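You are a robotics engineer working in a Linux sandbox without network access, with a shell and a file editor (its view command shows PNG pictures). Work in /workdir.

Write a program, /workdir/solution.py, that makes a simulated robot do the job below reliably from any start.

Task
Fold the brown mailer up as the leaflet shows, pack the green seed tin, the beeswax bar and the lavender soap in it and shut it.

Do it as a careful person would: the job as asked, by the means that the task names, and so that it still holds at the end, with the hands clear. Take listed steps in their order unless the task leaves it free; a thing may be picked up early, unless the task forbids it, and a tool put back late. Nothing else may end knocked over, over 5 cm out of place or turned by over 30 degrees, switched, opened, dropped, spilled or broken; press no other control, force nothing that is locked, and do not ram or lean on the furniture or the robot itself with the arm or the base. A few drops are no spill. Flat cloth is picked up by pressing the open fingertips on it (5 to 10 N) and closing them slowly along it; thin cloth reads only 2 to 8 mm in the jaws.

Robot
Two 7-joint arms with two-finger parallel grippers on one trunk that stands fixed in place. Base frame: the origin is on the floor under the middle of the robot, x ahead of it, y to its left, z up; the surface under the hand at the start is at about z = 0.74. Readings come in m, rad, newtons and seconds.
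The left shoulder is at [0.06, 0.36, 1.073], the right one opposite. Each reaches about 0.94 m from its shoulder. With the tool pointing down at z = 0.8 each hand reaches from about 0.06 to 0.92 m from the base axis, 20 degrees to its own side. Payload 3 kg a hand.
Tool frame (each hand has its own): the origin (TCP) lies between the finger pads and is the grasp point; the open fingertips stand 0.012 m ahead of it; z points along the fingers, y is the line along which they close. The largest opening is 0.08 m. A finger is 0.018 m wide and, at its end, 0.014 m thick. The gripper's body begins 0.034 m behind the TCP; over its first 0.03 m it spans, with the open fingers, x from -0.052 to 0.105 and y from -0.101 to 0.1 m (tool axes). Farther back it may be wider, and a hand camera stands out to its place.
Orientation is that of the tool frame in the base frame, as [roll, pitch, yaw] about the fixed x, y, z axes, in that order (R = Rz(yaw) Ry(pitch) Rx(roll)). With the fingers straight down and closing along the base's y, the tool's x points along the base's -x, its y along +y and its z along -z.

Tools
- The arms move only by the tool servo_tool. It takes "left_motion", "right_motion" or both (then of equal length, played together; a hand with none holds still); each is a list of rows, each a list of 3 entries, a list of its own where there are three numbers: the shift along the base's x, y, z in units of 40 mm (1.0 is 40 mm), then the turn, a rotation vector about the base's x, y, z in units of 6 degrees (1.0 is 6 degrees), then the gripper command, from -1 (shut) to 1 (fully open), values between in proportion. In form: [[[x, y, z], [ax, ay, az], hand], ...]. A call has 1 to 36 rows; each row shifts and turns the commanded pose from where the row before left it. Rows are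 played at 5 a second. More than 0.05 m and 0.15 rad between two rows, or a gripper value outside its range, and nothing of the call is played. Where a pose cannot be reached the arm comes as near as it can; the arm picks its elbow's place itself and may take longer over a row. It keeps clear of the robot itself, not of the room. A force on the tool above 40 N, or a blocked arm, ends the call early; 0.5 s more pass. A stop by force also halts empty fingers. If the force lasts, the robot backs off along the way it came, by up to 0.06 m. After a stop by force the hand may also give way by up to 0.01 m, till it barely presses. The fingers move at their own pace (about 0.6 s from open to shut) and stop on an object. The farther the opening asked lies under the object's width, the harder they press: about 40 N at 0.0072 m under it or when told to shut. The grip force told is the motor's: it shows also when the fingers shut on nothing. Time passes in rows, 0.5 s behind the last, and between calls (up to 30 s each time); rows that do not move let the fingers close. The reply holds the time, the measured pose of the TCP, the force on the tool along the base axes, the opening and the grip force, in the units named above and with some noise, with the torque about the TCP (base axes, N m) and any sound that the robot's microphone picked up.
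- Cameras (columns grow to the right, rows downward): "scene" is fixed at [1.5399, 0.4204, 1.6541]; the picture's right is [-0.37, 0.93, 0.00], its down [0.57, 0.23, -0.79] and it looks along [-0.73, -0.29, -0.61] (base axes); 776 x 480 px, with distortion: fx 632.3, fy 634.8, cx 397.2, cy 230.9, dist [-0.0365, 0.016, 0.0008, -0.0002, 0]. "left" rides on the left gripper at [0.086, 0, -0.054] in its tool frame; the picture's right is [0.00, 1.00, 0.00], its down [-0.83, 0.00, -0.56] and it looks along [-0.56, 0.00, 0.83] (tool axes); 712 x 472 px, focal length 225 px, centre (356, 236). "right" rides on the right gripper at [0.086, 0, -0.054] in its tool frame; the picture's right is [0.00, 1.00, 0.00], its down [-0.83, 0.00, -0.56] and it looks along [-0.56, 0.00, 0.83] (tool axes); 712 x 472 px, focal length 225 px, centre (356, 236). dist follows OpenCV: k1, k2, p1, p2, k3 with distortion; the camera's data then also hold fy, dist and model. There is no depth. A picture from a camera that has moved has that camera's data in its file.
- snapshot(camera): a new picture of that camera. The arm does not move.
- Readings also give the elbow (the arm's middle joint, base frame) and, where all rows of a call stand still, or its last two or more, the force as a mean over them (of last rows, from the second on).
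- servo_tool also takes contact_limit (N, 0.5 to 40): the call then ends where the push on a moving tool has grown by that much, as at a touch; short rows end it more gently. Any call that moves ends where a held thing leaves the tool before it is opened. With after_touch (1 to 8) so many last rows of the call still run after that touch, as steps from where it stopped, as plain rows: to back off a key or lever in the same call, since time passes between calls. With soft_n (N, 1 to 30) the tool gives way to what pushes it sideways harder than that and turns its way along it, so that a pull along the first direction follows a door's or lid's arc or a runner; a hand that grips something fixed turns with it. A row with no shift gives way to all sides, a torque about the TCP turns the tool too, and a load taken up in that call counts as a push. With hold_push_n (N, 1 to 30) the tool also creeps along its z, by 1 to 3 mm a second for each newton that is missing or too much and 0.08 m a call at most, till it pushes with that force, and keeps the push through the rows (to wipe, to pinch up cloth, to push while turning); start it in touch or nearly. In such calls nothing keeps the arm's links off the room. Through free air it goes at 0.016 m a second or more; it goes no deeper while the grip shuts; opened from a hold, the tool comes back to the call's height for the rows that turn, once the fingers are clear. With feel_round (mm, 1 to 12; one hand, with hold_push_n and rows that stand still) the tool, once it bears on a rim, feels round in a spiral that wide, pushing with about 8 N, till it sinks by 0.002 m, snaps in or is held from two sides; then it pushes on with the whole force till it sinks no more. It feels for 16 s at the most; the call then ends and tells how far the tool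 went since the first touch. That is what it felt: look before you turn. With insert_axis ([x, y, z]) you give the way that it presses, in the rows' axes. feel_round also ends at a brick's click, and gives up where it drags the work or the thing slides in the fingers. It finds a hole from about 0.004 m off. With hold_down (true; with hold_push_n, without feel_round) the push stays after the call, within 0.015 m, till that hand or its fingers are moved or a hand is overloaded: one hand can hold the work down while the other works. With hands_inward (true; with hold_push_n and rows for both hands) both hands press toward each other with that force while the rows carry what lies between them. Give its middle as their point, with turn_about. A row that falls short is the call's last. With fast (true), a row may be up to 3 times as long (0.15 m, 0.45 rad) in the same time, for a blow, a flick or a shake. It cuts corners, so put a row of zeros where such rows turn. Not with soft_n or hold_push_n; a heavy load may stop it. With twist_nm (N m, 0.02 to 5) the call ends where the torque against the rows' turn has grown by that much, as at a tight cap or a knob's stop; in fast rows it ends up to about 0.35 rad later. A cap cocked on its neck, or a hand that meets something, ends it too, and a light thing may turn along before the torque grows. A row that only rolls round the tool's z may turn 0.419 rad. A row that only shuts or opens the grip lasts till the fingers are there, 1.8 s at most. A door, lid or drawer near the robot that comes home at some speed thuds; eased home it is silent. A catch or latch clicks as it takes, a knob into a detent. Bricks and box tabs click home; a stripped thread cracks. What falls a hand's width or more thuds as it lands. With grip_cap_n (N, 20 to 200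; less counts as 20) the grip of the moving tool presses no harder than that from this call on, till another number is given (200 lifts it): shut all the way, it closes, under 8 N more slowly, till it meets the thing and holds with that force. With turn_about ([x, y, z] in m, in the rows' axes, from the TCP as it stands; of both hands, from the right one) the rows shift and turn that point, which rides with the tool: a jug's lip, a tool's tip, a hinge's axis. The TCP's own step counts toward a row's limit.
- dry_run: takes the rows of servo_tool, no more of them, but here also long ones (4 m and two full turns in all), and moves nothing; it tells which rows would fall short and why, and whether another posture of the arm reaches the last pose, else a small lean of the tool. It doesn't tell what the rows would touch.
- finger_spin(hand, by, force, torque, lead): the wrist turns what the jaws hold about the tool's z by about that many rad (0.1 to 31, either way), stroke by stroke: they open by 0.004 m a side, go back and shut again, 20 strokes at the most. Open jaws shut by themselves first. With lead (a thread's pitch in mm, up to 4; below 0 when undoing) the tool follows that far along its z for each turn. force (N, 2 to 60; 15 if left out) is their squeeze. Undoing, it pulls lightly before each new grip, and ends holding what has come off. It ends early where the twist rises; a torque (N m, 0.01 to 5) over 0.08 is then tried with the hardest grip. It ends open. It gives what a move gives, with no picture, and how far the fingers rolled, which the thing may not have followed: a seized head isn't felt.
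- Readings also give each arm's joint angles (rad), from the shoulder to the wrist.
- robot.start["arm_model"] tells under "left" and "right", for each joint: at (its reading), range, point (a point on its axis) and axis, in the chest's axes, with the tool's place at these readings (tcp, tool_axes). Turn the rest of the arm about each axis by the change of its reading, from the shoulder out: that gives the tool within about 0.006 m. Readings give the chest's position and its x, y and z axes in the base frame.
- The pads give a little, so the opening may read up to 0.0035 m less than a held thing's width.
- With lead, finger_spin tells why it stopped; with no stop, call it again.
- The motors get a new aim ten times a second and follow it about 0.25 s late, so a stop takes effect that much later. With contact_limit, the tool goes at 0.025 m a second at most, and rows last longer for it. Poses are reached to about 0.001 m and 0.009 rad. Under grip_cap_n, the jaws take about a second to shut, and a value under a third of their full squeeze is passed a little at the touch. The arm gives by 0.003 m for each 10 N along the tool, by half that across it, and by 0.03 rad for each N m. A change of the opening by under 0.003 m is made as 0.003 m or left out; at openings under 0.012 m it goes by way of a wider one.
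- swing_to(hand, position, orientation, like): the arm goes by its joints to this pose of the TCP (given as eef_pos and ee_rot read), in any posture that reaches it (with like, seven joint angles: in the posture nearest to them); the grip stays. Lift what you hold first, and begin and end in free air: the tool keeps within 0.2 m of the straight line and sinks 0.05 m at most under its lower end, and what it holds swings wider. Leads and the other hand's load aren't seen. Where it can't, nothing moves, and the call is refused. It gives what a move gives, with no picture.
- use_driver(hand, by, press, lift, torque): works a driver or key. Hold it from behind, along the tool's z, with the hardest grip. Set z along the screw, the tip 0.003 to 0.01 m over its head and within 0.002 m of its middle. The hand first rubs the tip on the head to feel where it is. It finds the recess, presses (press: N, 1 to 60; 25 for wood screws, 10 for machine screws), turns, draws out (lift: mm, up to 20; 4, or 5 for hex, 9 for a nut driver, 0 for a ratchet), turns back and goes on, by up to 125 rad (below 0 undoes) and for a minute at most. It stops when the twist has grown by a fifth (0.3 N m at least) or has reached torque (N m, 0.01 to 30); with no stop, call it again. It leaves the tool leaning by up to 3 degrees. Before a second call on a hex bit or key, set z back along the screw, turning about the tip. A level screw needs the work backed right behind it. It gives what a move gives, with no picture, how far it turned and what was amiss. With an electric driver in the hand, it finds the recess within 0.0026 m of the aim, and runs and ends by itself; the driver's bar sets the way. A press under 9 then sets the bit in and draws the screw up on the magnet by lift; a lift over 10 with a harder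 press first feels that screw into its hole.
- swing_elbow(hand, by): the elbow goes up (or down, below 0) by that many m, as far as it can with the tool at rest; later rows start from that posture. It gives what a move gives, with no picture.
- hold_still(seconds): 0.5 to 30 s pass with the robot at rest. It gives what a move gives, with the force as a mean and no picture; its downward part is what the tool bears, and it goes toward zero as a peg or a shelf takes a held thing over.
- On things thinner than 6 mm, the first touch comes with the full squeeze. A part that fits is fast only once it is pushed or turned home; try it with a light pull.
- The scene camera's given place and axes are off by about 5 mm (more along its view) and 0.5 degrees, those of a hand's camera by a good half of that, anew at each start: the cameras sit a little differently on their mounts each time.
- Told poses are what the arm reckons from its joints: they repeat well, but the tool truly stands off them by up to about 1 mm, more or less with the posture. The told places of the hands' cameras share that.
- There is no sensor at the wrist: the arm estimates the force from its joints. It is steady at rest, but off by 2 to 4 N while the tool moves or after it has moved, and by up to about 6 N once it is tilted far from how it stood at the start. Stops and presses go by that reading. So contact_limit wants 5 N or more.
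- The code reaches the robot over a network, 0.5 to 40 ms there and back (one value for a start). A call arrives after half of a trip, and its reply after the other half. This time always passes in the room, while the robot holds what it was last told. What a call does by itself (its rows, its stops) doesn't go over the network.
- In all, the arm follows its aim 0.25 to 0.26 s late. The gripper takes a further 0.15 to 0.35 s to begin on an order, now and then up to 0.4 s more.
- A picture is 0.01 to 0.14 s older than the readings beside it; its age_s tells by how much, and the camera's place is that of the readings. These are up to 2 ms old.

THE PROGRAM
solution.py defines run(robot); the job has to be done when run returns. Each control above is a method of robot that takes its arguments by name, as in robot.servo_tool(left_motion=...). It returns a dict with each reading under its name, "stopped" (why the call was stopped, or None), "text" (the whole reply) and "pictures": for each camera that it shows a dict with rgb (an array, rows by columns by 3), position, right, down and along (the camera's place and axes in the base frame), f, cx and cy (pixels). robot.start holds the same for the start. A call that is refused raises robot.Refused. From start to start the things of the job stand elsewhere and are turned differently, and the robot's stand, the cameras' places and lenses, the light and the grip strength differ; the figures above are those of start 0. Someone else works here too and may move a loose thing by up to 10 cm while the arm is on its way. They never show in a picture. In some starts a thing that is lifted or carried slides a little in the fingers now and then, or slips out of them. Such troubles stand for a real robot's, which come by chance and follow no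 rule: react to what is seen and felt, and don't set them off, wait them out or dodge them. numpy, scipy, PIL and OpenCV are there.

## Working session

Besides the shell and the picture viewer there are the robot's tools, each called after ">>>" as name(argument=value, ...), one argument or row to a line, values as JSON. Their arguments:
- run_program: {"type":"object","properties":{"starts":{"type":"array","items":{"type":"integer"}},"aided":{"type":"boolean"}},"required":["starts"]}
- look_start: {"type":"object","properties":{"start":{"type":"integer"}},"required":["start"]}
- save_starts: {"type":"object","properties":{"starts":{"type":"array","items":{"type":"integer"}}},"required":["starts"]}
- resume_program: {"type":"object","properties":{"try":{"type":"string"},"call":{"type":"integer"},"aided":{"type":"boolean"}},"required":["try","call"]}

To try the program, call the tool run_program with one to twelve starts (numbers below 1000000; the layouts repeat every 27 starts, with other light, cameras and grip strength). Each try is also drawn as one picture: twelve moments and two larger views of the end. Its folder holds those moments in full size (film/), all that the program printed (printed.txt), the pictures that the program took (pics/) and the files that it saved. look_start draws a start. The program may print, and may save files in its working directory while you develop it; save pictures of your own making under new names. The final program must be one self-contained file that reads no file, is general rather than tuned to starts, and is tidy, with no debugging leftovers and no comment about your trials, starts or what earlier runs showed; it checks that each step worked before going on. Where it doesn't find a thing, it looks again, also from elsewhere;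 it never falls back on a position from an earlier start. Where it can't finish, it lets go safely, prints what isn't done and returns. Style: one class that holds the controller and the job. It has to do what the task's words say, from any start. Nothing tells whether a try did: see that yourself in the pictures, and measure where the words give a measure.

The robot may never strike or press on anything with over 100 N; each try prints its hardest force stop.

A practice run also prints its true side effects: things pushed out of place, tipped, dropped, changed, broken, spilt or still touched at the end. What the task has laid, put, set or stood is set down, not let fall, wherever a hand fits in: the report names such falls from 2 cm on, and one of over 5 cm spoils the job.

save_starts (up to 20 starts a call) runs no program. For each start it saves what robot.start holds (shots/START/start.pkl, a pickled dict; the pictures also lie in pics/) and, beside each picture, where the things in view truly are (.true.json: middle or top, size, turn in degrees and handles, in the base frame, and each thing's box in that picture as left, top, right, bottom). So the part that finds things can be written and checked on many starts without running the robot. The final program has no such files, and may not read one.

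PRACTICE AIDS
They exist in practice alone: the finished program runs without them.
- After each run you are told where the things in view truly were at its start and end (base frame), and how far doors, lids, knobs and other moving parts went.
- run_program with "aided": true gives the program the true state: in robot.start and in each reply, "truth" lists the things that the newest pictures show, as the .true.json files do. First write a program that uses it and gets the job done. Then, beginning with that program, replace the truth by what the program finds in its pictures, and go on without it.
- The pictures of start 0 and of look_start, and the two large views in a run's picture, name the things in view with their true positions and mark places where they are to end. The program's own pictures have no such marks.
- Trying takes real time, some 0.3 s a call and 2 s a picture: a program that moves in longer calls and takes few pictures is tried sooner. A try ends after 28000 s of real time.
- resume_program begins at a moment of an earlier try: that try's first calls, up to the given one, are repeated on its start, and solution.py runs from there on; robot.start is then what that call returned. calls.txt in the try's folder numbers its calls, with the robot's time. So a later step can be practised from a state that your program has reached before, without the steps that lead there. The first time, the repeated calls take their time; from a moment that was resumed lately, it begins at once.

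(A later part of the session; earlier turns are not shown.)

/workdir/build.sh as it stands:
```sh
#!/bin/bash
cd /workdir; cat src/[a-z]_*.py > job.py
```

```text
truly, at the start (base frame, m): brown mailer middle [0.621, -0.043, 0.742], turned 172.0 degrees; green seed tin middle [0.871, 0.072, 0.748], turned 52.0 degrees; brown mailer inside top [0.621, -0.047, 0.743], turned 172.0 degrees; beeswax bar middle [0.893, -0.077, 0.748], turned 81.0 degrees; lavender soap middle [0.347, -0.061, 0.749], turned -107.0 degrees; mailer leaflet middle [0.632, -0.403, 0.873], turned 174.0 degrees; brown mailer tuck flap middle [0.587, -0.275, 0.742], turned to -0.0 degrees (shut 90.0, open 0.0); brown mailer lid middle [0.598, -0.201, 0.742], turned to 0.0 degrees (shut 90.0, open 0.0); brown mailer right lid wing middle [0.496, -0.186, 0.742], turned to 0.0 degrees (shut 90.0, open 0.0); brown mailer back wall middle [0.61, -0.123, 0.741], turned to 0.0 degrees (shut 90.0, open 0.0); brown mailer right back ear middle [0.499, -0.105, 0.741], turned to 0.0 degrees (shut 90.0, open 0.0); brown mailer left lid wing middle [0.7, -0.216, 0.742], turned to 0.0 degrees (shut 90.0, open 0.0); brown mailer left back ear middle [0.721, -0.137, 0.741], turned to 0.0 degrees (shut 90.0, open 0.0); brown mailer right outer wall middle [0.5, -0.025, 0.742], turned to -0.0 degrees (shut 90.0, open 0.0); brown mailer right front ear middle [0.522, 0.052, 0.742], turned to -0.0 degrees (shut 90.0, open 0.0); brown mailer right wall top middle [0.468, -0.02, 0.741], turned to 0.0 degrees (shut 90.0, open 0.0)
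truly, at the end (base frame, m): brown mailer left wall top middle [0.47, 0.037, 0.8], turned to 89.5 degrees (shut 90.0, open 0.0); brown mailer back wall middle [0.56, 0.09, 0.771], turned to 90.7 degrees (shut 90.0, open 0.0); brown mailer lid middle [0.56, 0.039, 0.798], turned to 91.5 degrees (shut 90.0, open 0.0); brown mailer front wall middle [0.561, -0.013, 0.77], turned to 89.4 degrees (shut 90.0, open 0.0); brown mailer left lid wing middle [0.478, 0.038, 0.776], turned to 90.2 degrees (shut 90.0, open 0.0); brown mailer left inner wall middle [0.474, 0.037, 0.771], turned to 89.7 degrees (shut 90.0, open 0.0); mailer leaflet middle [0.632, -0.403, 0.873], turned 174.0 degrees; brown mailer left outer wall middle [0.467, 0.037, 0.771], turned to 89.5 degrees (shut 90.0, open 0.0); brown mailer right wall top middle [0.651, 0.04, 0.8], turned to 89.9 degrees (shut 90.0, open 0.0); brown mailer right lid wing middle [0.641, 0.041, 0.777], turned to 94.9 degrees (shut 90.0, open 0.0); brown mailer right inner wall middle [0.647, 0.04, 0.771], turned to 89.4 degrees (shut 90.0, open 0.0); brown mailer right outer wall middle [0.654, 0.04, 0.771], turned to 89.5 degrees (shut 90.0, open 0.0)
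truly, parts that move: brown mailer tuck flap turns from 90 (shut) to 0 (open) degrees: -0 at the start, -1.3 to 116.3 on the way, 88 at the end; brown mailer lid turns from 90 (shut) to 0 (open) degrees: 0 at the start, -47.6 to 91.5 on the way, 91.5 at the end; brown mailer right lid wing turns from 90 (shut) to 0 (open) degrees: 0 at the start, -0.6 to 160.1 on the way, 94.9 at the end; brown mailer back wall turns from 90 (shut) to 0 (open) degrees: 0 at the start, 0 to 149.6 on the way, 90.7 at the end; brown mailer right back ear turns from 90 (shut) to 0 (open) degrees: 0 at the start, -34.8 to 161.7 on the way, 89.4 at the end; brown mailer left lid wing turns from 90 (shut) to 0 (open) degrees: 0 at the start, 0 to 152 on the way, 90.2 at the end; brown mailer left back ear turns from 90 (shut) to 0 (open) degrees: 0 at the start, -34.8 to 163.6 on the way, 89.4 at the end; brown mailer right outer wall turns from 90 (shut) to 0 (open) degrees: -0 at the start, -0 to 90.6 on the way, 89.5 at the end
The mailer is folded, packed and shut.

start 204: the program ran to its end; ended at 1107 s after 664 calls; force stops 0; side effects: none; picture: runs/093_start204/film.png
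truly, at the start (base frame, m): brown mailer middle [0.627, 0.125, 0.741], turned 64.0 degrees; green seed tin middle [0.925, 0.202, 0.748], turned 8.0 degrees; brown mailer inside top [0.623, 0.127, 0.743], turned 64.0 degrees; beeswax bar middle [0.826, 0.262, 0.748], turned -11.0 degrees; lavender soap middle [0.313, 0.192, 0.749], turned -170.0 degrees; mailer leaflet middle [0.7, -0.194, 0.873], turned -171.0 degrees; brown mailer left wall top middle [0.56, -0.015, 0.741], turned to -0.0 degrees (shut 90.0, open 0.0); brown mailer left inner wall middle [0.546, -0.043, 0.741], turned to -0.0 degrees (shut 90.0, open 0.0); brown mailer left outer wall middle [0.574, 0.015, 0.741], turned to -0.0 degrees (shut 90.0, open 0.0); brown mailer left front ear middle [0.65, -0.01, 0.741], turned to -0.0 degrees (shut 90.0, open 0.0); brown mailer left back ear middle [0.507, 0.058, 0.741], turned to 0.0 degrees (shut 90.0, open 0.0); brown mailer right lid wing middle [0.527, 0.287, 0.741], turned to 0.0 degrees (shut 90.0, open 0.0); brown mailer front wall middle [0.699, 0.091, 0.741], turned to 0.0 degrees (shut 90.0, open 0.0); brown mailer back wall middle [0.554, 0.16, 0.741], turned to -0.0 degrees (shut 90.0, open 0.0); brown mailer left lid wing middle [0.438, 0.101, 0.741], turned to 0.0 degrees (shut 90.0, open 0.0); brown mailer right back ear middle [0.604, 0.261, 0.741], turned to 0.0 degrees (shut 90.0, open 0.0)
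truly, at the end (base frame, m): brown mailer middle [0.535, 0.125, 0.741], turned 0.0 degrees; brown mailer left wall top middle [0.445, 0.125, 0.8], turned to 90.3 degrees (shut 90.0, open 0.0); brown mailer back wall middle [0.536, 0.176, 0.771], turned to 90.8 degrees (shut 90.0, open 0.0); brown mailer front wall middle [0.535, 0.073, 0.77], turned to 89.4 degrees (shut 90.0, open 0.0); brown mailer lid middle [0.535, 0.126, 0.798], turned to 91.5 degrees (shut 90.0, open 0.0); brown mailer tuck flap middle [0.535, 0.076, 0.77], turned to 88.0 degrees (shut 90.0, open 0.0); mailer leaflet middle [0.7, -0.194, 0.873], turned -171.0 degrees; brown mailer left inner wall middle [0.449, 0.125, 0.771], turned to 88.9 degrees (shut 90.0, open 0.0); brown mailer left outer wall middle [0.442, 0.125, 0.771], turned to 89.5 degrees (shut 90.0, open 0.0); brown mailer right wall top middle [0.626, 0.125, 0.8], turned to 89.4 degrees (shut 90.0, open 0.0); brown mailer right lid wing middle [0.615, 0.126, 0.777], turned to 95.8 degrees (shut 90.0, open 0.0); brown mailer right inner wall middle [0.622, 0.125, 0.771], turned to 89.9 degrees (shut 90.0, open 0.0); brown mailer right outer wall middle [0.629, 0.125, 0.771], turned to 89.5 degrees (shut 90.0, open 0.0)
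truly, parts that move: brown mailer left wall top turns from 90 (shut) to 0 (open) degrees: -0 at the start, -0 to 98 on the way, 90.3 at the end; brown mailer left inner wall turns from 90 (shut) to 0 (open) degrees: -0 at the start, -0 to 111.1 on the way, 88.9 at the end; brown mailer left outer wall turns from 90 (shut) to 0 (open) degrees: -0 at the start, -0 to 90.8 on the way, 89.5 at the end; brown mailer left front ear turns from 90 (shut) to 0 (open) degrees: -0 at the start, -18.3 to 161.8 on the way, 89.4 at the end; brown mailer left back ear turns from 90 (shut) to 0 (open) degrees: 0 at the start, -47 to 162.4 on the way, 89.5 at the end; brown mailer right lid wing turns from 90 (shut) to 0 (open) degrees: 0 at the start, -1.5 to 160.7 on the way, 95.8 at the end; brown mailer front wall turns from 90 (shut) to 0 (open) degrees: 0 at the start, 0 to 144.6 on the way, 89.4 at the end; brown mailer back wall turns from 90 (shut) to 0 (open) degrees: -0 at the start, -0 to 152.9 on the way, 90.8 at the end
making room: stopped in row 4 (right hand): the held thing left the tool; the commanded pose is now the measured one
The mailer is folded, packed and shut.

start 205: the program ran to its end; ended at 1209 s after 732 calls; force stops 2, the hardest at 40 N; side effects: none; picture: runs/093_start205/film.png
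truly, at the start (base frame, m): brown mailer middle [0.59, 0.124, 0.741], turned 162.0 degrees; green seed tin middle [0.851, 0.144, 0.748], turned 99.0 degrees; brown mailer inside top [0.589, 0.12, 0.743], turned 162.0 degrees; beeswax bar middle [0.93, 0.239, 0.748], turned -90.0 degrees; lavender soap middle [0.371, -0.049, 0.749], turned -180.0 degrees; brown mailer tuck flap middle [0.519, -0.1, 0.741], turned to -0.0 degrees (shut 90.0, open 0.0); brown mailer lid middle [0.542, -0.028, 0.741], turned to -0.0 degrees (shut 90.0, open 0.0); brown mailer right lid wing middle [0.444, 0.003, 0.741], turned to 0.0 degrees (shut 90.0, open 0.0); mailer leaflet middle [0.551, -0.257, 0.873], turned -176.0 degrees; brown mailer back wall middle [0.566, 0.047, 0.741], turned to -0.0 degrees (shut 90.0, open 0.0); brown mailer right back ear middle [0.459, 0.082, 0.741], turned to 0.0 degrees (shut 90.0, open 0.0); brown mailer left lid wing middle [0.64, -0.06, 0.741], turned to 0.0 degrees (shut 90.0, open 0.0); brown mailer left back ear middle [0.674, 0.014, 0.741], turned to 0.0 degrees (shut 90.0, open 0.0); brown mailer right outer wall middle [0.474, 0.161, 0.741], turned to -0.0 degrees (shut 90.0, open 0.0); brown mailer right wall top middle [0.443, 0.171, 0.741], turned to -0.0 degrees (shut 90.0, open 0.0); brown mailer right inner wall middle [0.413, 0.18, 0.741], turned to -0.0 degrees (shut 90.0, open 0.0)
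truly, at the end (base frame, m): brown mailer middle [0.56, 0.117, 0.741], turned 0.0 degrees; mailer leaflet middle [0.551, -0.257, 0.873], turned -176.0 degrees; brown mailer left wall top middle [0.47, 0.117, 0.8], turned to 90.3 degrees (shut 90.0, open 0.0); brown mailer back wall middle [0.56, 0.168, 0.771], turned to 90.8 degrees (shut 90.0, open 0.0); brown mailer front wall middle [0.56, 0.065, 0.77], turned to 89.4 degrees (shut 90.0, open 0.0); brown mailer tuck flap middle [0.56, 0.068, 0.77], turned to 88.0 degrees (shut 90.0, open 0.0); brown mailer lid middle [0.56, 0.117, 0.798], turned to 91.5 degrees (shut 90.0, open 0.0); brown mailer left inner wall middle [0.473, 0.117, 0.771], turned to 88.9 degrees (shut 90.0, open 0.0); brown mailer left outer wall middle [0.466, 0.117, 0.771], turned to 89.5 degrees (shut 90.0, open 0.0); brown mailer right wall top middle [0.65, 0.117, 0.8], turned to 88.6 degrees (shut 90.0, open 0.0); brown mailer right lid wing middle [0.641, 0.118, 0.776], turned to 93.1 degrees (shut 90.0, open 0.0); brown mailer right inner wall middle [0.646, 0.117, 0.771], turned to 90.7 degrees (shut 90.0, open 0.0); brown mailer right outer wall middle [0.653, 0.117, 0.771], turned to 89.5 degrees (shut 90.0, open 0.0)
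truly, parts that move: brown mailer tuck flap turns from 90 (shut) to 0 (open) degrees: -0 at the start, -1.1 to 117.5 on the way, 88 at the end; brown mailer lid turns from 90 (shut) to 0 (open) degrees: -0 at the start, -46.4 to 91.5 on the way, 91.5 at the end; brown mailer right lid wing turns from 90 (shut) to 0 (open) degrees: 0 at the start, -1.2 to 156.4 on the way, 93.1 at the end; brown mailer back wall turns from 90 (shut) to 0 (open) degrees: -0 at the start, -0 to 152.2 on the way, 90.8 at the end; brown mailer right back ear turns from 90 (shut) to 0 (open) degrees: 0 at the start, -44 to 165.3 on the way, 89.4 at the end; brown mailer left lid wing turns from 90 (shut) to 0 (open) degrees: 0 at the start, -0.2 to 155.6 on the way, 92.8 at the end; brown mailer left back ear turns from 90 (shut) to 0 (open) degrees: 0 at the start, -44 to 163 on the way, 89.4 at the end; brown mailer right outer wall turns from 90 (shut) to 0 (open) degrees: -0 at the start, -0.1 to 90.4 on the way, 89.5 at the end
The mailer is folded, packed and shut.

start 206: the program ran to its end; ended at 1001 s after 578 calls; force stops 1, the hardest at 40 N; side effects: none; picture: runs/093_start206/film.png
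truly, at the start (base frame, m): brown mailer middle [0.487, -0.079, 0.741], turned 6.0 degrees; green seed tin middle [0.725, 0.111, 0.748], turned 64.0 degrees; brown mailer inside top [0.486, -0.075, 0.743], turned 6.0 degrees; beeswax bar middle [0.821, -0.06, 0.748], turned -86.0 degrees; lavender soap middle [0.266, 0.106, 0.749], turned -95.0 degrees; mailer leaflet middle [0.614, -0.328, 0.873], turned -169.0 degrees; brown mailer front wall middle [0.494, -0.159, 0.741], turned to 0.0 degrees (shut 90.0, open 0.0); brown mailer right lid wing middle [0.574, 0.09, 0.741], turned to 0.0 degrees (shut 90.0, open 0.0); brown mailer tuck flap middle [0.464, 0.154, 0.741], turned to -0.0 degrees (shut 90.0, open 0.0); brown mailer right front ear middle [0.606, -0.147, 0.741], turned to -0.0 degrees (shut 90.0, open 0.0); brown mailer lid middle [0.471, 0.08, 0.741], turned to -0.0 degrees (shut 90.0, open 0.0); brown mailer left front ear middle [0.382, -0.169, 0.741], turned to -0.0 degrees (shut 90.0, open 0.0); brown mailer right back ear middle [0.591, 0.011, 0.741], turned to 0.0 degrees (shut 90.0, open 0.0); brown mailer right outer wall middle [0.608, -0.067, 0.741], turned to -0.0 degrees (shut 90.0, open 0.0); brown mailer left outer wall middle [0.365, -0.091, 0.741], turned to -0.0 degrees (shut 90.0, open 0.0); brown mailer right wall top middle [0.641, -0.064, 0.741], turned to -0.0 degrees (shut 90.0, open 0.0)
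truly, at the end (base frame, m): brown mailer middle [0.56, 0.084, 0.741], turned 1.0 degrees; mailer leaflet middle [0.614, -0.328, 0.873], turned -169.0 degrees; brown mailer left wall top middle [0.47, 0.082, 0.799], turned to 90.9 degrees (shut 90.0, open 0.0); brown mailer back wall middle [0.559, 0.135, 0.771], turned to 90.6 degrees (shut 90.0, open 0.0); brown mailer front wall middle [0.561, 0.032, 0.77], turned to 89.4 degrees (shut 90.0, open 0.0); brown mailer lid middle [0.56, 0.085, 0.798], turned to 91.5 degrees (shut 90.0, open 0.0); brown mailer tuck flap middle [0.561, 0.035, 0.77], turned to 88.0 degrees (shut 90.0, open 0.0); brown mailer left inner wall middle [0.473, 0.082, 0.771], turned to 88.4 degrees (shut 90.0, open 0.0); brown mailer left outer wall middle [0.466, 0.082, 0.771], turned to 89.5 degrees (shut 90.0, open 0.0); brown mailer right wall top middle [0.65, 0.085, 0.8], turned to 88.7 degrees (shut 90.0, open 0.0); brown mailer right lid wing middle [0.641, 0.087, 0.777], turned to 91.7 degrees (shut 90.0, open 0.0); brown mailer right inner wall middle [0.646, 0.085, 0.771], turned to 90.6 degrees (shut 90.0, open 0.0); brown mailer right outer wall middle [0.653, 0.085, 0.771], turned to 89.5 degrees (shut 90.0, open 0.0)
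truly, parts that move: brown mailer front wall turns from 90 (shut) to 0 (open) degrees: 0 at the start, 0 to 146.4 on the way, 89.4 at the end; brown mailer right lid wing turns from 90 (shut) to 0 (open) degrees: 0 at the start, -1.1 to 154.4 on the way, 91.7 at the end; brown mailer tuck flap turns from 90 (shut) to 0 (open) degrees: -0 at the start, -1 to 116.6 on the way, 88 at the end; brown mailer right front ear turns from 90 (shut) to 0 (open) degrees: -0 at the start, -23.1 to 162.8 on the way, 89.4 at the end; brown mailer lid turns from 90 (shut) to 0 (open) degrees: -0 at the start, -50.5 to 91.5 on the way, 91.5 at the end; brown mailer left front ear turns from 90 (shut) to 0 (open) degrees: -0 at the start, -23.1 to 162.9 on the way, 89.4 at the end; brown mailer right back ear turns from 90 (shut) to 0 (open) degrees: 0 at the start, -49.2 to 165.5 on the way, 89.5 at the end; brown mailer right outer wall turns from 90 (shut) to 0 (open) degrees: -0 at the start, -0 to 90.7 on the way, 89.5 at the end
The mailer is folded, packed and shut.

start 207: the program ran to its end; ended at 1077 s after 633 calls; force stops 0; side effects: none; picture: runs/093_start207/film.png
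truly, at the start (base frame, m): brown mailer middle [0.575, 0.044, 0.741], turned 178.0 degrees; green seed tin middle [0.854, 0.013, 0.748], turned 99.0 degrees; brown mailer inside top [0.574, 0.04, 0.743], turned 178.0 degrees; beeswax bar middle [0.755, -0.164, 0.748], turned 63.0 degrees; lavender soap middle [0.279, 0.073, 0.749], turned -74.0 degrees; mailer leaflet middle [0.555, -0.358, 0.873], turned 180.0 degrees; brown mailer right front ear middle [0.465, 0.127, 0.741], turned to -0.0 degrees (shut 90.0, open 0.0); brown mailer front wall middle [0.578, 0.124, 0.741], turned to 0.0 degrees (shut 90.0, open 0.0); brown mailer tuck flap middle [0.565, -0.191, 0.741], turned to -0.0 degrees (shut 90.0, open 0.0); brown mailer right outer wall middle [0.452, 0.049, 0.741], turned to -0.0 degrees (shut 90.0, open 0.0); brown mailer right wall top middle [0.42, 0.05, 0.741], turned to -0.0 degrees (shut 90.0, open 0.0); brown mailer right lid wing middle [0.465, -0.112, 0.741], turned to 0.0 degrees (shut 90.0, open 0.0); brown mailer right inner wall middle [0.388, 0.051, 0.741], turned to -0.0 degrees (shut 90.0, open 0.0); brown mailer lid middle [0.568, -0.116, 0.741], turned to -0.0 degrees (shut 90.0, open 0.0); brown mailer left front ear middle [0.69, 0.118, 0.741], turned to -0.0 degrees (shut 90.0, open 0.0); brown mailer right back ear middle [0.459, -0.031, 0.741], turned to 0.0 degrees (shut 90.0, open 0.0)
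truly, at the end (base frame, m): brown mailer middle [0.559, 0.077, 0.741], turned 1.0 degrees; mailer leaflet middle [0.555, -0.358, 0.873], turned 180.0 degrees; brown mailer left wall top middle [0.468, 0.075, 0.799], turned to 91.1 degrees (shut 90.0, open 0.0); brown mailer back wall middle [0.557, 0.129, 0.771], turned to 90.4 degrees (shut 90.0, open 0.0); brown mailer lid middle [0.559, 0.078, 0.798], turned to 91.5 degrees (shut 90.0, open 0.0); brown mailer front wall middle [0.56, 0.025, 0.77], turned to 89.4 degrees (shut 90.0, open 0.0); brown mailer tuck flap middle [0.56, 0.029, 0.771], turned to 88.0 degrees (shut 90.0, open 0.0); brown mailer left lid wing middle [0.477, 0.077, 0.777], turned to 90.2 degrees (shut 90.0, open 0.0); brown mailer left inner wall middle [0.472, 0.075, 0.771], turned to 88.2 degrees (shut 90.0, open 0.0); brown mailer left outer wall middle [0.465, 0.075, 0.771], turned to 89.5 degrees (shut 90.0, open 0.0); brown mailer right wall top middle [0.649, 0.079, 0.8], turned to 89.4 degrees (shut 90.0, open 0.0); brown mailer right lid wing middle [0.64, 0.081, 0.777], turned to 91.1 degrees (shut 90.0, open 0.0); brown mailer right inner wall middle [0.645, 0.079, 0.771], turned to 89.8 degrees (shut 90.0, open 0.0); brown mailer right outer wall middle [0.652, 0.08, 0.771], turned to 89.5 degrees (shut 90.0, open 0.0)
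truly, parts that move: brown mailer right front ear turns from 90 (shut) to 0 (open) degrees: -0 at the start, -19.4 to 162.2 on the way, 89.4 at the end; brown mailer front wall turns from 90 (shut) to 0 (open) degrees: 0 at the start, 0 to 145 on the way, 89.4 at the end; brown mailer tuck flap turns from 90 (shut) to 0 (open) degrees: -0 at the start, -1.8 to 114 on the way, 88 at the end; brown mailer right outer wall turns from 90 (shut) to 0 (open) degrees: -0 at the start, -0 to 90.6 on the way, 89.5 at the end; brown mailer right wall top turns from 90 (shut) to 0 (open) degrees: -0 at the start, -0.1 to 98.8 on the way, 89.4 at the end; brown mailer right lid wing turns from 90 (shut) to 0 (open) degrees: 0 at the start, -0.9 to 153.1 on the way, 91.1 at the end; brown mailer right inner wall turns from 90 (shut) to 0 (open) degrees: -0 at the start, -0 to 106.1 on the way, 89.8 at the end; brown mailer lid turns from 90 (shut) to 0 (open) degrees: -0 at the start, -47.1 to 91.5 on the way, 91.5 at the end
The mailer is folded, packed and shut.

start 208: the program ran to its end; ended at 1113 s after 642 calls; force stops 0; side effects: none; picture: runs/093_start208/film.png
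truly, at the start (base frame, m): brown mailer middle [0.56, 0.09, 0.741], turned -171.0 degrees; green seed tin middle [0.852, -0.109, 0.748], turned -169.0 degrees; brown mailer inside top [0.561, 0.086, 0.743], turned -171.0 degrees; beeswax bar middle [0.875, -0.016, 0.748], turned 159.0 degrees; lavender soap middle [0.286, 0.109, 0.749], turned -126.0 degrees; mailer leaflet middle [0.698, -0.326, 0.873], turned -179.0 degrees; brown mailer front wall middle [0.547, 0.169, 0.741], turned to 0.0 degrees (shut 90.0, open 0.0); brown mailer left front ear middle [0.659, 0.186, 0.741], turned to -0.0 degrees (shut 90.0, open 0.0); brown mailer tuck flap middle [0.598, -0.142, 0.741], turned to -0.0 degrees (shut 90.0, open 0.0); brown mailer right front ear middle [0.437, 0.15, 0.741], turned to -0.0 degrees (shut 90.0, open 0.0); brown mailer lid middle [0.586, -0.068, 0.741], turned to -0.0 degrees (shut 90.0, open 0.0); brown mailer left lid wing middle [0.688, -0.052, 0.741], turned to 0.0 degrees (shut 90.0, open 0.0); brown mailer left outer wall middle [0.681, 0.109, 0.741], turned to -0.0 degrees (shut 90.0, open 0.0); brown mailer right lid wing middle [0.484, -0.085, 0.741], turned to 0.0 degrees (shut 90.0, open 0.0); brown mailer left wall top middle [0.713, 0.114, 0.741], turned to -0.0 degrees (shut 90.0, open 0.0); brown mailer left inner wall middle [0.744, 0.119, 0.741], turned to -0.0 degrees (shut 90.0, open 0.0)
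truly, at the end (base frame, m): brown mailer middle [0.56, 0.093, 0.741], turned 0.0 degrees; brown mailer left wall top middle [0.47, 0.093, 0.8], turned to 90.1 degrees (shut 90.0, open 0.0); brown mailer back wall middle [0.56, 0.145, 0.771], turned to 90.3 degrees (shut 90.0, open 0.0); brown mailer lid middle [0.56, 0.094, 0.798], turned to 91.5 degrees (shut 90.0, open 0.0); brown mailer front wall middle [0.56, 0.041, 0.77], turned to 89.2 degrees (shut 90.0, open 0.0); brown mailer tuck flap middle [0.56, 0.045, 0.771], turned to 88.0 degrees (shut 90.0, open 0.0); brown mailer left inner wall middle [0.473, 0.093, 0.771], turned to 89.2 degrees (shut 90.0, open 0.0); brown mailer left outer wall middle [0.466, 0.093, 0.771], turned to 89.5 degrees (shut 90.0, open 0.0); brown mailer right wall top middle [0.65, 0.094, 0.799], turned to 91.1 degrees (shut 90.0, open 0.0); mailer leaflet middle [0.698, -0.326, 0.873], turned -179.0 degrees; brown mailer right lid wing middle [0.641, 0.095, 0.777], turned to 93.4 degrees (shut 90.0, open 0.0); brown mailer right inner wall middle [0.646, 0.094, 0.771], turned to 88.2 degrees (shut 90.0, open 0.0); brown mailer right outer wall middle [0.653, 0.094, 0.771], turned to 89.5 degrees (shut 90.0, open 0.0)
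truly, parts that move: brown mailer front wall turns from 90 (shut) to 0 (open) degrees: 0 at the start, 0 to 145 on the way, 89.2 at the end; brown mailer left front ear turns from 90 (shut) to 0 (open) degrees: -0 at the start, -19.5 to 160.1 on the way, 89.4 at the end; brown mailer tuck flap turns from 90 (shut) to 0 (open) degrees: -0 at the start, -1.3 to 116.6 on the way, 88 at the end; brown mailer right front ear turns from 90 (shut) to 0 (open) degrees: -0 at the start, -19.5 to 163 on the way, 89.4 at the end; brown mailer lid turns from 90 (shut) to 0 (open) degrees: -0 at the start, -46.5 to 91.5 on the way, 91.5 at the end; brown mailer left lid wing turns from 90 (shut) to 0 (open) degrees: 0 at the start, 0 to 155.4 on the way, 92.2 at the end; brown mailer left outer wall turns from 90 (shut) to 0 (open) degrees: -0 at the start, -0.9 to 90.8 on the way, 89.5 at the end; brown mailer right lid wing turns from 90 (shut) to 0 (open) degrees: 0 at the start, -1.4 to 156.8 on the way, 93.4 at the end
The mailer is folded, packed and shut.

start 209: the program ran to its end; ended at 1054 s after 601 calls; force stops 0; side effects: none; picture: runs/093_start209/film.png
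truly, at the start (base frame, m): brown mailer middle [0.517, 0.049, 0.741], turned -123.0 degrees; green seed tin middle [0.803, -0.132, 0.748], turned 101.0 degrees; brown mailer inside top [0.52, 0.047, 0.743], turned -123.0 degrees; beeswax bar middle [0.912, 0.123, 0.748], turned 3.0 degrees; lavender soap middle [0.271, 0.072, 0.749], turned 176.0 degrees; mailer leaflet middle [0.645, -0.333, 0.873], turned -172.0 degrees; brown mailer right lid wing middle [0.595, -0.124, 0.741], turned to 0.0 degrees (shut 90.0, open 0.0); brown mailer tuck flap middle [0.714, -0.078, 0.741], turned to -0.0 degrees (shut 90.0, open 0.0); brown mailer left front ear middle [0.511, 0.186, 0.741], turned to -0.0 degrees (shut 90.0, open 0.0); brown mailer left inner wall middle [0.618, 0.206, 0.741], turned to -0.0 degrees (shut 90.0, open 0.0); brown mailer left wall top middle [0.601, 0.179, 0.741], turned to -0.0 degrees (shut 90.0, open 0.0); brown mailer lid middle [0.651, -0.037, 0.741], turned to -0.0 degrees (shut 90.0, open 0.0); brown mailer left outer wall middle [0.583, 0.152, 0.741], turned to -0.0 degrees (shut 90.0, open 0.0); brown mailer right back ear middle [0.522, -0.088, 0.741], turned to 0.0 degrees (shut 90.0, open 0.0); brown mailer back wall middle [0.585, 0.005, 0.741], turned to -0.0 degrees (shut 90.0, open 0.0); brown mailer front wall middle [0.45, 0.093, 0.741], turned to 0.0 degrees (shut 90.0, open 0.0)
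truly, at the end (base frame, m): brown mailer middle [0.561, 0.092, 0.741], turned 0.0 degrees; brown mailer left wall top middle [0.471, 0.092, 0.8], turned to 89.8 degrees (shut 90.0, open 0.0); brown mailer back wall middle [0.561, 0.143, 0.771], turned to 90.9 degrees (shut 90.0, open 0.0); brown mailer front wall middle [0.561, 0.041, 0.77], turned to 89.3 degrees (shut 90.0, open 0.0); brown mailer lid middle [0.561, 0.093, 0.797], turned to 91.5 degrees (shut 90.0, open 0.0); mailer leaflet middle [0.645, -0.333, 0.873], turned -172.0 degrees; brown mailer left inner wall middle [0.475, 0.092, 0.771], turned to 89.5 degrees (shut 90.0, open 0.0); brown mailer left outer wall middle [0.468, 0.092, 0.771], turned to 89.5 degrees (shut 90.0, open 0.0); brown mailer right wall top middle [0.651, 0.093, 0.8], turned to 89.6 degrees (shut 90.0, open 0.0); brown mailer right lid wing middle [0.642, 0.094, 0.776], turned to 92.7 degrees (shut 90.0, open 0.0); brown mailer right inner wall middle [0.648, 0.093, 0.771], turned to 89.7 degrees (shut 90.0, open 0.0); brown mailer right outer wall middle [0.655, 0.093, 0.771], turned to 89.5 degrees (shut 90.0, open 0.0)
truly, parts that move: brown mailer right lid wing turns from 90 (shut) to 0 (open) degrees: 0 at the start, -1 to 156.2 on the way, 92.7 at the end; brown mailer tuck flap turns from 90 (shut) to 0 (open) degrees: -0 at the start, -2.2 to 117.2 on the way, 88 at the end; brown mailer left front ear turns from 90 (shut) to 0 (open) degrees: -0 at the start, -18.7 to 162.8 on the way, 89.4 at the end; brown mailer left inner wall turns from 90 (shut) to 0 (open) degrees: -0 at the start, -0.7 to 103 on the way, 89.5 at the end; brown mailer left wall top turns from 90 (shut) to 0 (open) degrees: -0 at the start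, -0.6 to 95.8 on the way, 89.8 at the end; brown mailer lid turns from 90 (shut) to 0 (open) degrees: -0 at the start, -46.8 to 91.5 on the way, 91.5 at the end; brown mailer left outer wall turns from 90 (shut) to 0 (open) degrees: -0 at the start, -0 to 90.9 on the way, 89.5 at the end; brown mailer right back ear turns from 90 (shut) to 0 (open) degrees: 0 at the start, -42.4 to 162.5 on the way, 89.4 at the end
The mailer is folded, packed and shut.

start 210: the program ran to its end; ended at 1070 s after 638 calls; force stops 2, the hardest at 40 N; side effects: none; picture: runs/093_start210/film.png
truly, at the start (base frame, m): brown mailer middle [0.64, -0.021, 0.741], turned 88.0 degrees; green seed tin middle [0.847, 0.008, 0.748], turned -87.0 degrees; brown mailer inside top [0.636, -0.021, 0.743], turned 88.0 degrees; beeswax bar middle [0.806, -0.156, 0.748], turned 3.0 degrees; lavender soap middle [0.292, 0.092, 0.749], turned 43.0 degrees; brown mailer right lid wing middle [0.485, 0.088, 0.741], turned to 0.0 degrees (shut 90.0, open 0.0); brown mailer right back ear middle [0.566, 0.094, 0.741], turned to 0.0 degrees (shut 90.0, open 0.0); mailer leaflet middle [0.632, -0.396, 0.873], turned -172.0 degrees; brown mailer left back ear middle [0.556, -0.13, 0.741], turned to 0.0 degrees (shut 90.0, open 0.0); brown mailer left inner wall middle [0.632, -0.208, 0.741], turned to -0.0 degrees (shut 90.0, open 0.0); brown mailer left wall top middle [0.634, -0.176, 0.741], turned to -0.0 degrees (shut 90.0, open 0.0); brown mailer left outer wall middle [0.635, -0.144, 0.741], turned to -0.0 degrees (shut 90.0, open 0.0); brown mailer right inner wall middle [0.648, 0.165, 0.741], turned to -0.0 degrees (shut 90.0, open 0.0); brown mailer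 right wall top middle [0.647, 0.133, 0.741], turned to -0.0 degrees (shut 90.0, open 0.0); brown mailer left lid wing middle [0.476, -0.118, 0.741], turned to 0.0 degrees (shut 90.0, open 0.0); brown mailer right outer wall middle [0.646, 0.101, 0.741], turned to -0.0 degrees (shut 90.0, open 0.0)
truly, at the end (base frame, m): brown mailer middle [0.561, 0.035, 0.741], turned 0.0 degrees; brown mailer left wall top middle [0.47, 0.035, 0.799], turned to 91.6 degrees (shut 90.0, open 0.0); brown mailer back wall middle [0.561, 0.086, 0.771], turned to 90.8 degrees (shut 90.0, open 0.0); brown mailer lid middle [0.561, 0.036, 0.798], turned to 91.5 degrees (shut 90.0, open 0.0); brown mailer front wall middle [0.561, -0.017, 0.77], turned to 89.3 degrees (shut 90.0, open 0.0); brown mailer tuck flap middle [0.561, -0.013, 0.77], turned to 88.0 degrees (shut 90.0, open 0.0); mailer leaflet middle [0.632, -0.396, 0.873], turned -172.0 degrees; brown mailer left inner wall middle [0.474, 0.035, 0.771], turned to 87.7 degrees (shut 90.0, open 0.0); brown mailer left outer wall middle [0.467, 0.035, 0.771], turned to 89.5 degrees (shut 90.0, open 0.0); brown mailer right wall top middle [0.651, 0.035, 0.8], turned to 89.7 degrees (shut 90.0, open 0.0); brown mailer right lid wing middle [0.642, 0.036, 0.776], turned to 92.3 degrees (shut 90.0, open 0.0); brown mailer right inner wall middle [0.647, 0.035, 0.771], turned to 89.6 degrees (shut 90.0, open 0.0); brown mailer right outer wall middle [0.654, 0.035, 0.771], turned to 89.5 degrees (shut 90.0, open 0.0)
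truly, parts that move: brown mailer right lid wing turns from 90 (shut) to 0 (open) degrees: 0 at the start, -0.8 to 155.1 on the way, 92.3 at the end; brown mailer right back ear turns from 90 (shut) to 0 (open) degrees: 0 at the start, -36.9 to 164.5 on the way, 89.5 at the end; brown mailer left back ear turns from 90 (shut) to 0 (open) degrees: 0 at the start, -36.9 to 166.3 on the way, 89.5 at the end; brown mailer left inner wall turns from 90 (shut) to 0 (open) degrees: -0 at the start, -0 to 106.6 on the way, 87.7 at the end; brown mailer left wall top turns from 90 (shut) to 0 (open) degrees: -0 at the start, -0 to 96.4 on the way, 91.6 at the end; brown mailer left outer wall turns from 90 (shut) to 0 (open) degrees: -0 at the start, -0 to 91.1 on the way, 89.5 at the end; brown mailer right inner wall turns from 90 (shut) to 0 (open) degrees: -0 at the start, -0 to 103.5 on the way, 89.6 at the end; brown mailer right wall top turns from 90 (shut) to 0 (open) degrees: -0 at the start, -0.1 to 98.4 on the way, 89.7 at the end
raising the front wall: stopped in row 3 (left hand): the force on the tool passed its limit at 40 N (the readings are from after the stop); the commanded pose is now the measured one
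The mailer is folded, packed and shut.

start 211: the program ran to its end; ended at 1174 s after 680 calls; force stops 2, the hardest at 40 N; side effects: none; picture: runs/093_start211/film.png
truly, at the start (base frame, m): brown mailer middle [0.56, -0.015, 0.741], turned 165.0 degrees; green seed tin middle [0.812, 0.056, 0.748], turned -166.0 degrees; brown mailer inside top [0.558, -0.019, 0.743], turned 165.0 degrees; beeswax bar middle [0.827, -0.176, 0.748], turned -148.0 degrees; lavender soap middle [0.308, -0.119, 0.749], turned -3.0 degrees; mailer leaflet middle [0.553, -0.383, 0.873], turned 175.0 degrees; brown mailer tuck flap middle [0.499, -0.242, 0.741], turned to -0.0 degrees (shut 90.0, open 0.0); brown mailer lid middle [0.518, -0.169, 0.741], turned to -0.0 degrees (shut 90.0, open 0.0); brown mailer left lid wing middle [0.618, -0.196, 0.741], turned to 0.0 degrees (shut 90.0, open 0.0); brown mailer right lid wing middle [0.419, -0.143, 0.741], turned to 0.0 degrees (shut 90.0, open 0.0); brown mailer back wall middle [0.539, -0.093, 0.741], turned to -0.0 degrees (shut 90.0, open 0.0); brown mailer left back ear middle [0.648, -0.121, 0.741], turned to 0.0 degrees (shut 90.0, open 0.0); brown mailer right back ear middle [0.43, -0.063, 0.741], turned to 0.0 degrees (shut 90.0, open 0.0); brown mailer right front ear middle [0.471, 0.09, 0.741], turned to -0.0 degrees (shut 90.0, open 0.0); brown mailer front wall middle [0.58, 0.062, 0.741], turned to 0.0 degrees (shut 90.0, open 0.0); brown mailer left outer wall middle [0.678, -0.047, 0.741], turned to -0.0 degrees (shut 90.0, open 0.0)
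truly, at the end (base frame, m): brown mailer middle [0.558, 0.031, 0.741], turned 1.0 degrees; mailer leaflet middle [0.553, -0.383, 0.873], turned 175.0 degrees; brown mailer left wall top middle [0.468, 0.03, 0.799], turned to 91.1 degrees (shut 90.0, open 0.0); brown mailer back wall middle [0.558, 0.082, 0.771], turned to 91.2 degrees (shut 90.0, open 0.0); brown mailer front wall middle [0.559, -0.021, 0.77], turned to 89.3 degrees (shut 90.0, open 0.0); brown mailer lid middle [0.558, 0.032, 0.797], turned to 91.5 degrees (shut 90.0, open 0.0); brown mailer left inner wall middle [0.472, 0.03, 0.771], turned to 88.2 degrees (shut 90.0, open 0.0); brown mailer left outer wall middle [0.465, 0.03, 0.771], turned to 89.5 degrees (shut 90.0, open 0.0); brown mailer right wall top middle [0.648, 0.032, 0.8], turned to 89.4 degrees (shut 90.0, open 0.0); brown mailer right lid wing middle [0.638, 0.033, 0.776], turned to 96.4 degrees (shut 90.0, open 0.0); brown mailer right inner wall middle [0.645, 0.032, 0.771], turned to 89.9 degrees (shut 90.0, open 0.0); brown mailer right outer wall middle [0.652, 0.032, 0.771], turned to 89.5 degrees (shut 90.0, open 0.0)
truly, parts that move: brown mailer tuck flap turns from 90 (shut) to 0 (open) degrees: -0 at the start, -2.4 to 119.2 on the way, 88 at the end; brown mailer lid turns from 90 (shut) to 0 (open) degrees: -0 at the start, -47.7 to 91.5 on the way, 91.5 at the end; brown mailer left lid wing turns from 90 (shut) to 0 (open) degrees: 0 at the start, -0.1 to 158.4 on the way, 94.4 at the end; brown mailer right lid wing turns from 90 (shut) to 0 (open) degrees: 0 at the start, -0.7 to 161.8 on the way, 96.4 at the end; brown mailer back wall turns from 90 (shut) to 0 (open) degrees: -0 at the start, -0 to 150.6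 on the way, 91.2 at the end; brown mailer left back ear turns from 90 (shut) to 0 (open) degrees: 0 at the start, -38.5 to 162.3 on the way, 89.5 at the end; brown mailer right back ear turns from 90 (shut) to 0 (open) degrees: 0 at the start, -38.5 to 164.2 on the way, 89.5 at the end; brown mailer right front ear turns from 90 (shut) to 0 (open) degrees: -0 at the start, -25.3 to 164.2 on the way, 89.4 at the end
The mailer is folded, packed and shut.
```

```bash
cd /workdir; ./build.sh; cp job.py solution.py; wc -l solution.py; cmp job.py bak/job_093.py && echo same; grep -n -i -E "truth|open\(|imwrite|save|pickle|debug|trial|start [0-9]|run [0-9]|TODO|XXX" solution.py | head -30
```

```text
1895 solution.py
same
```

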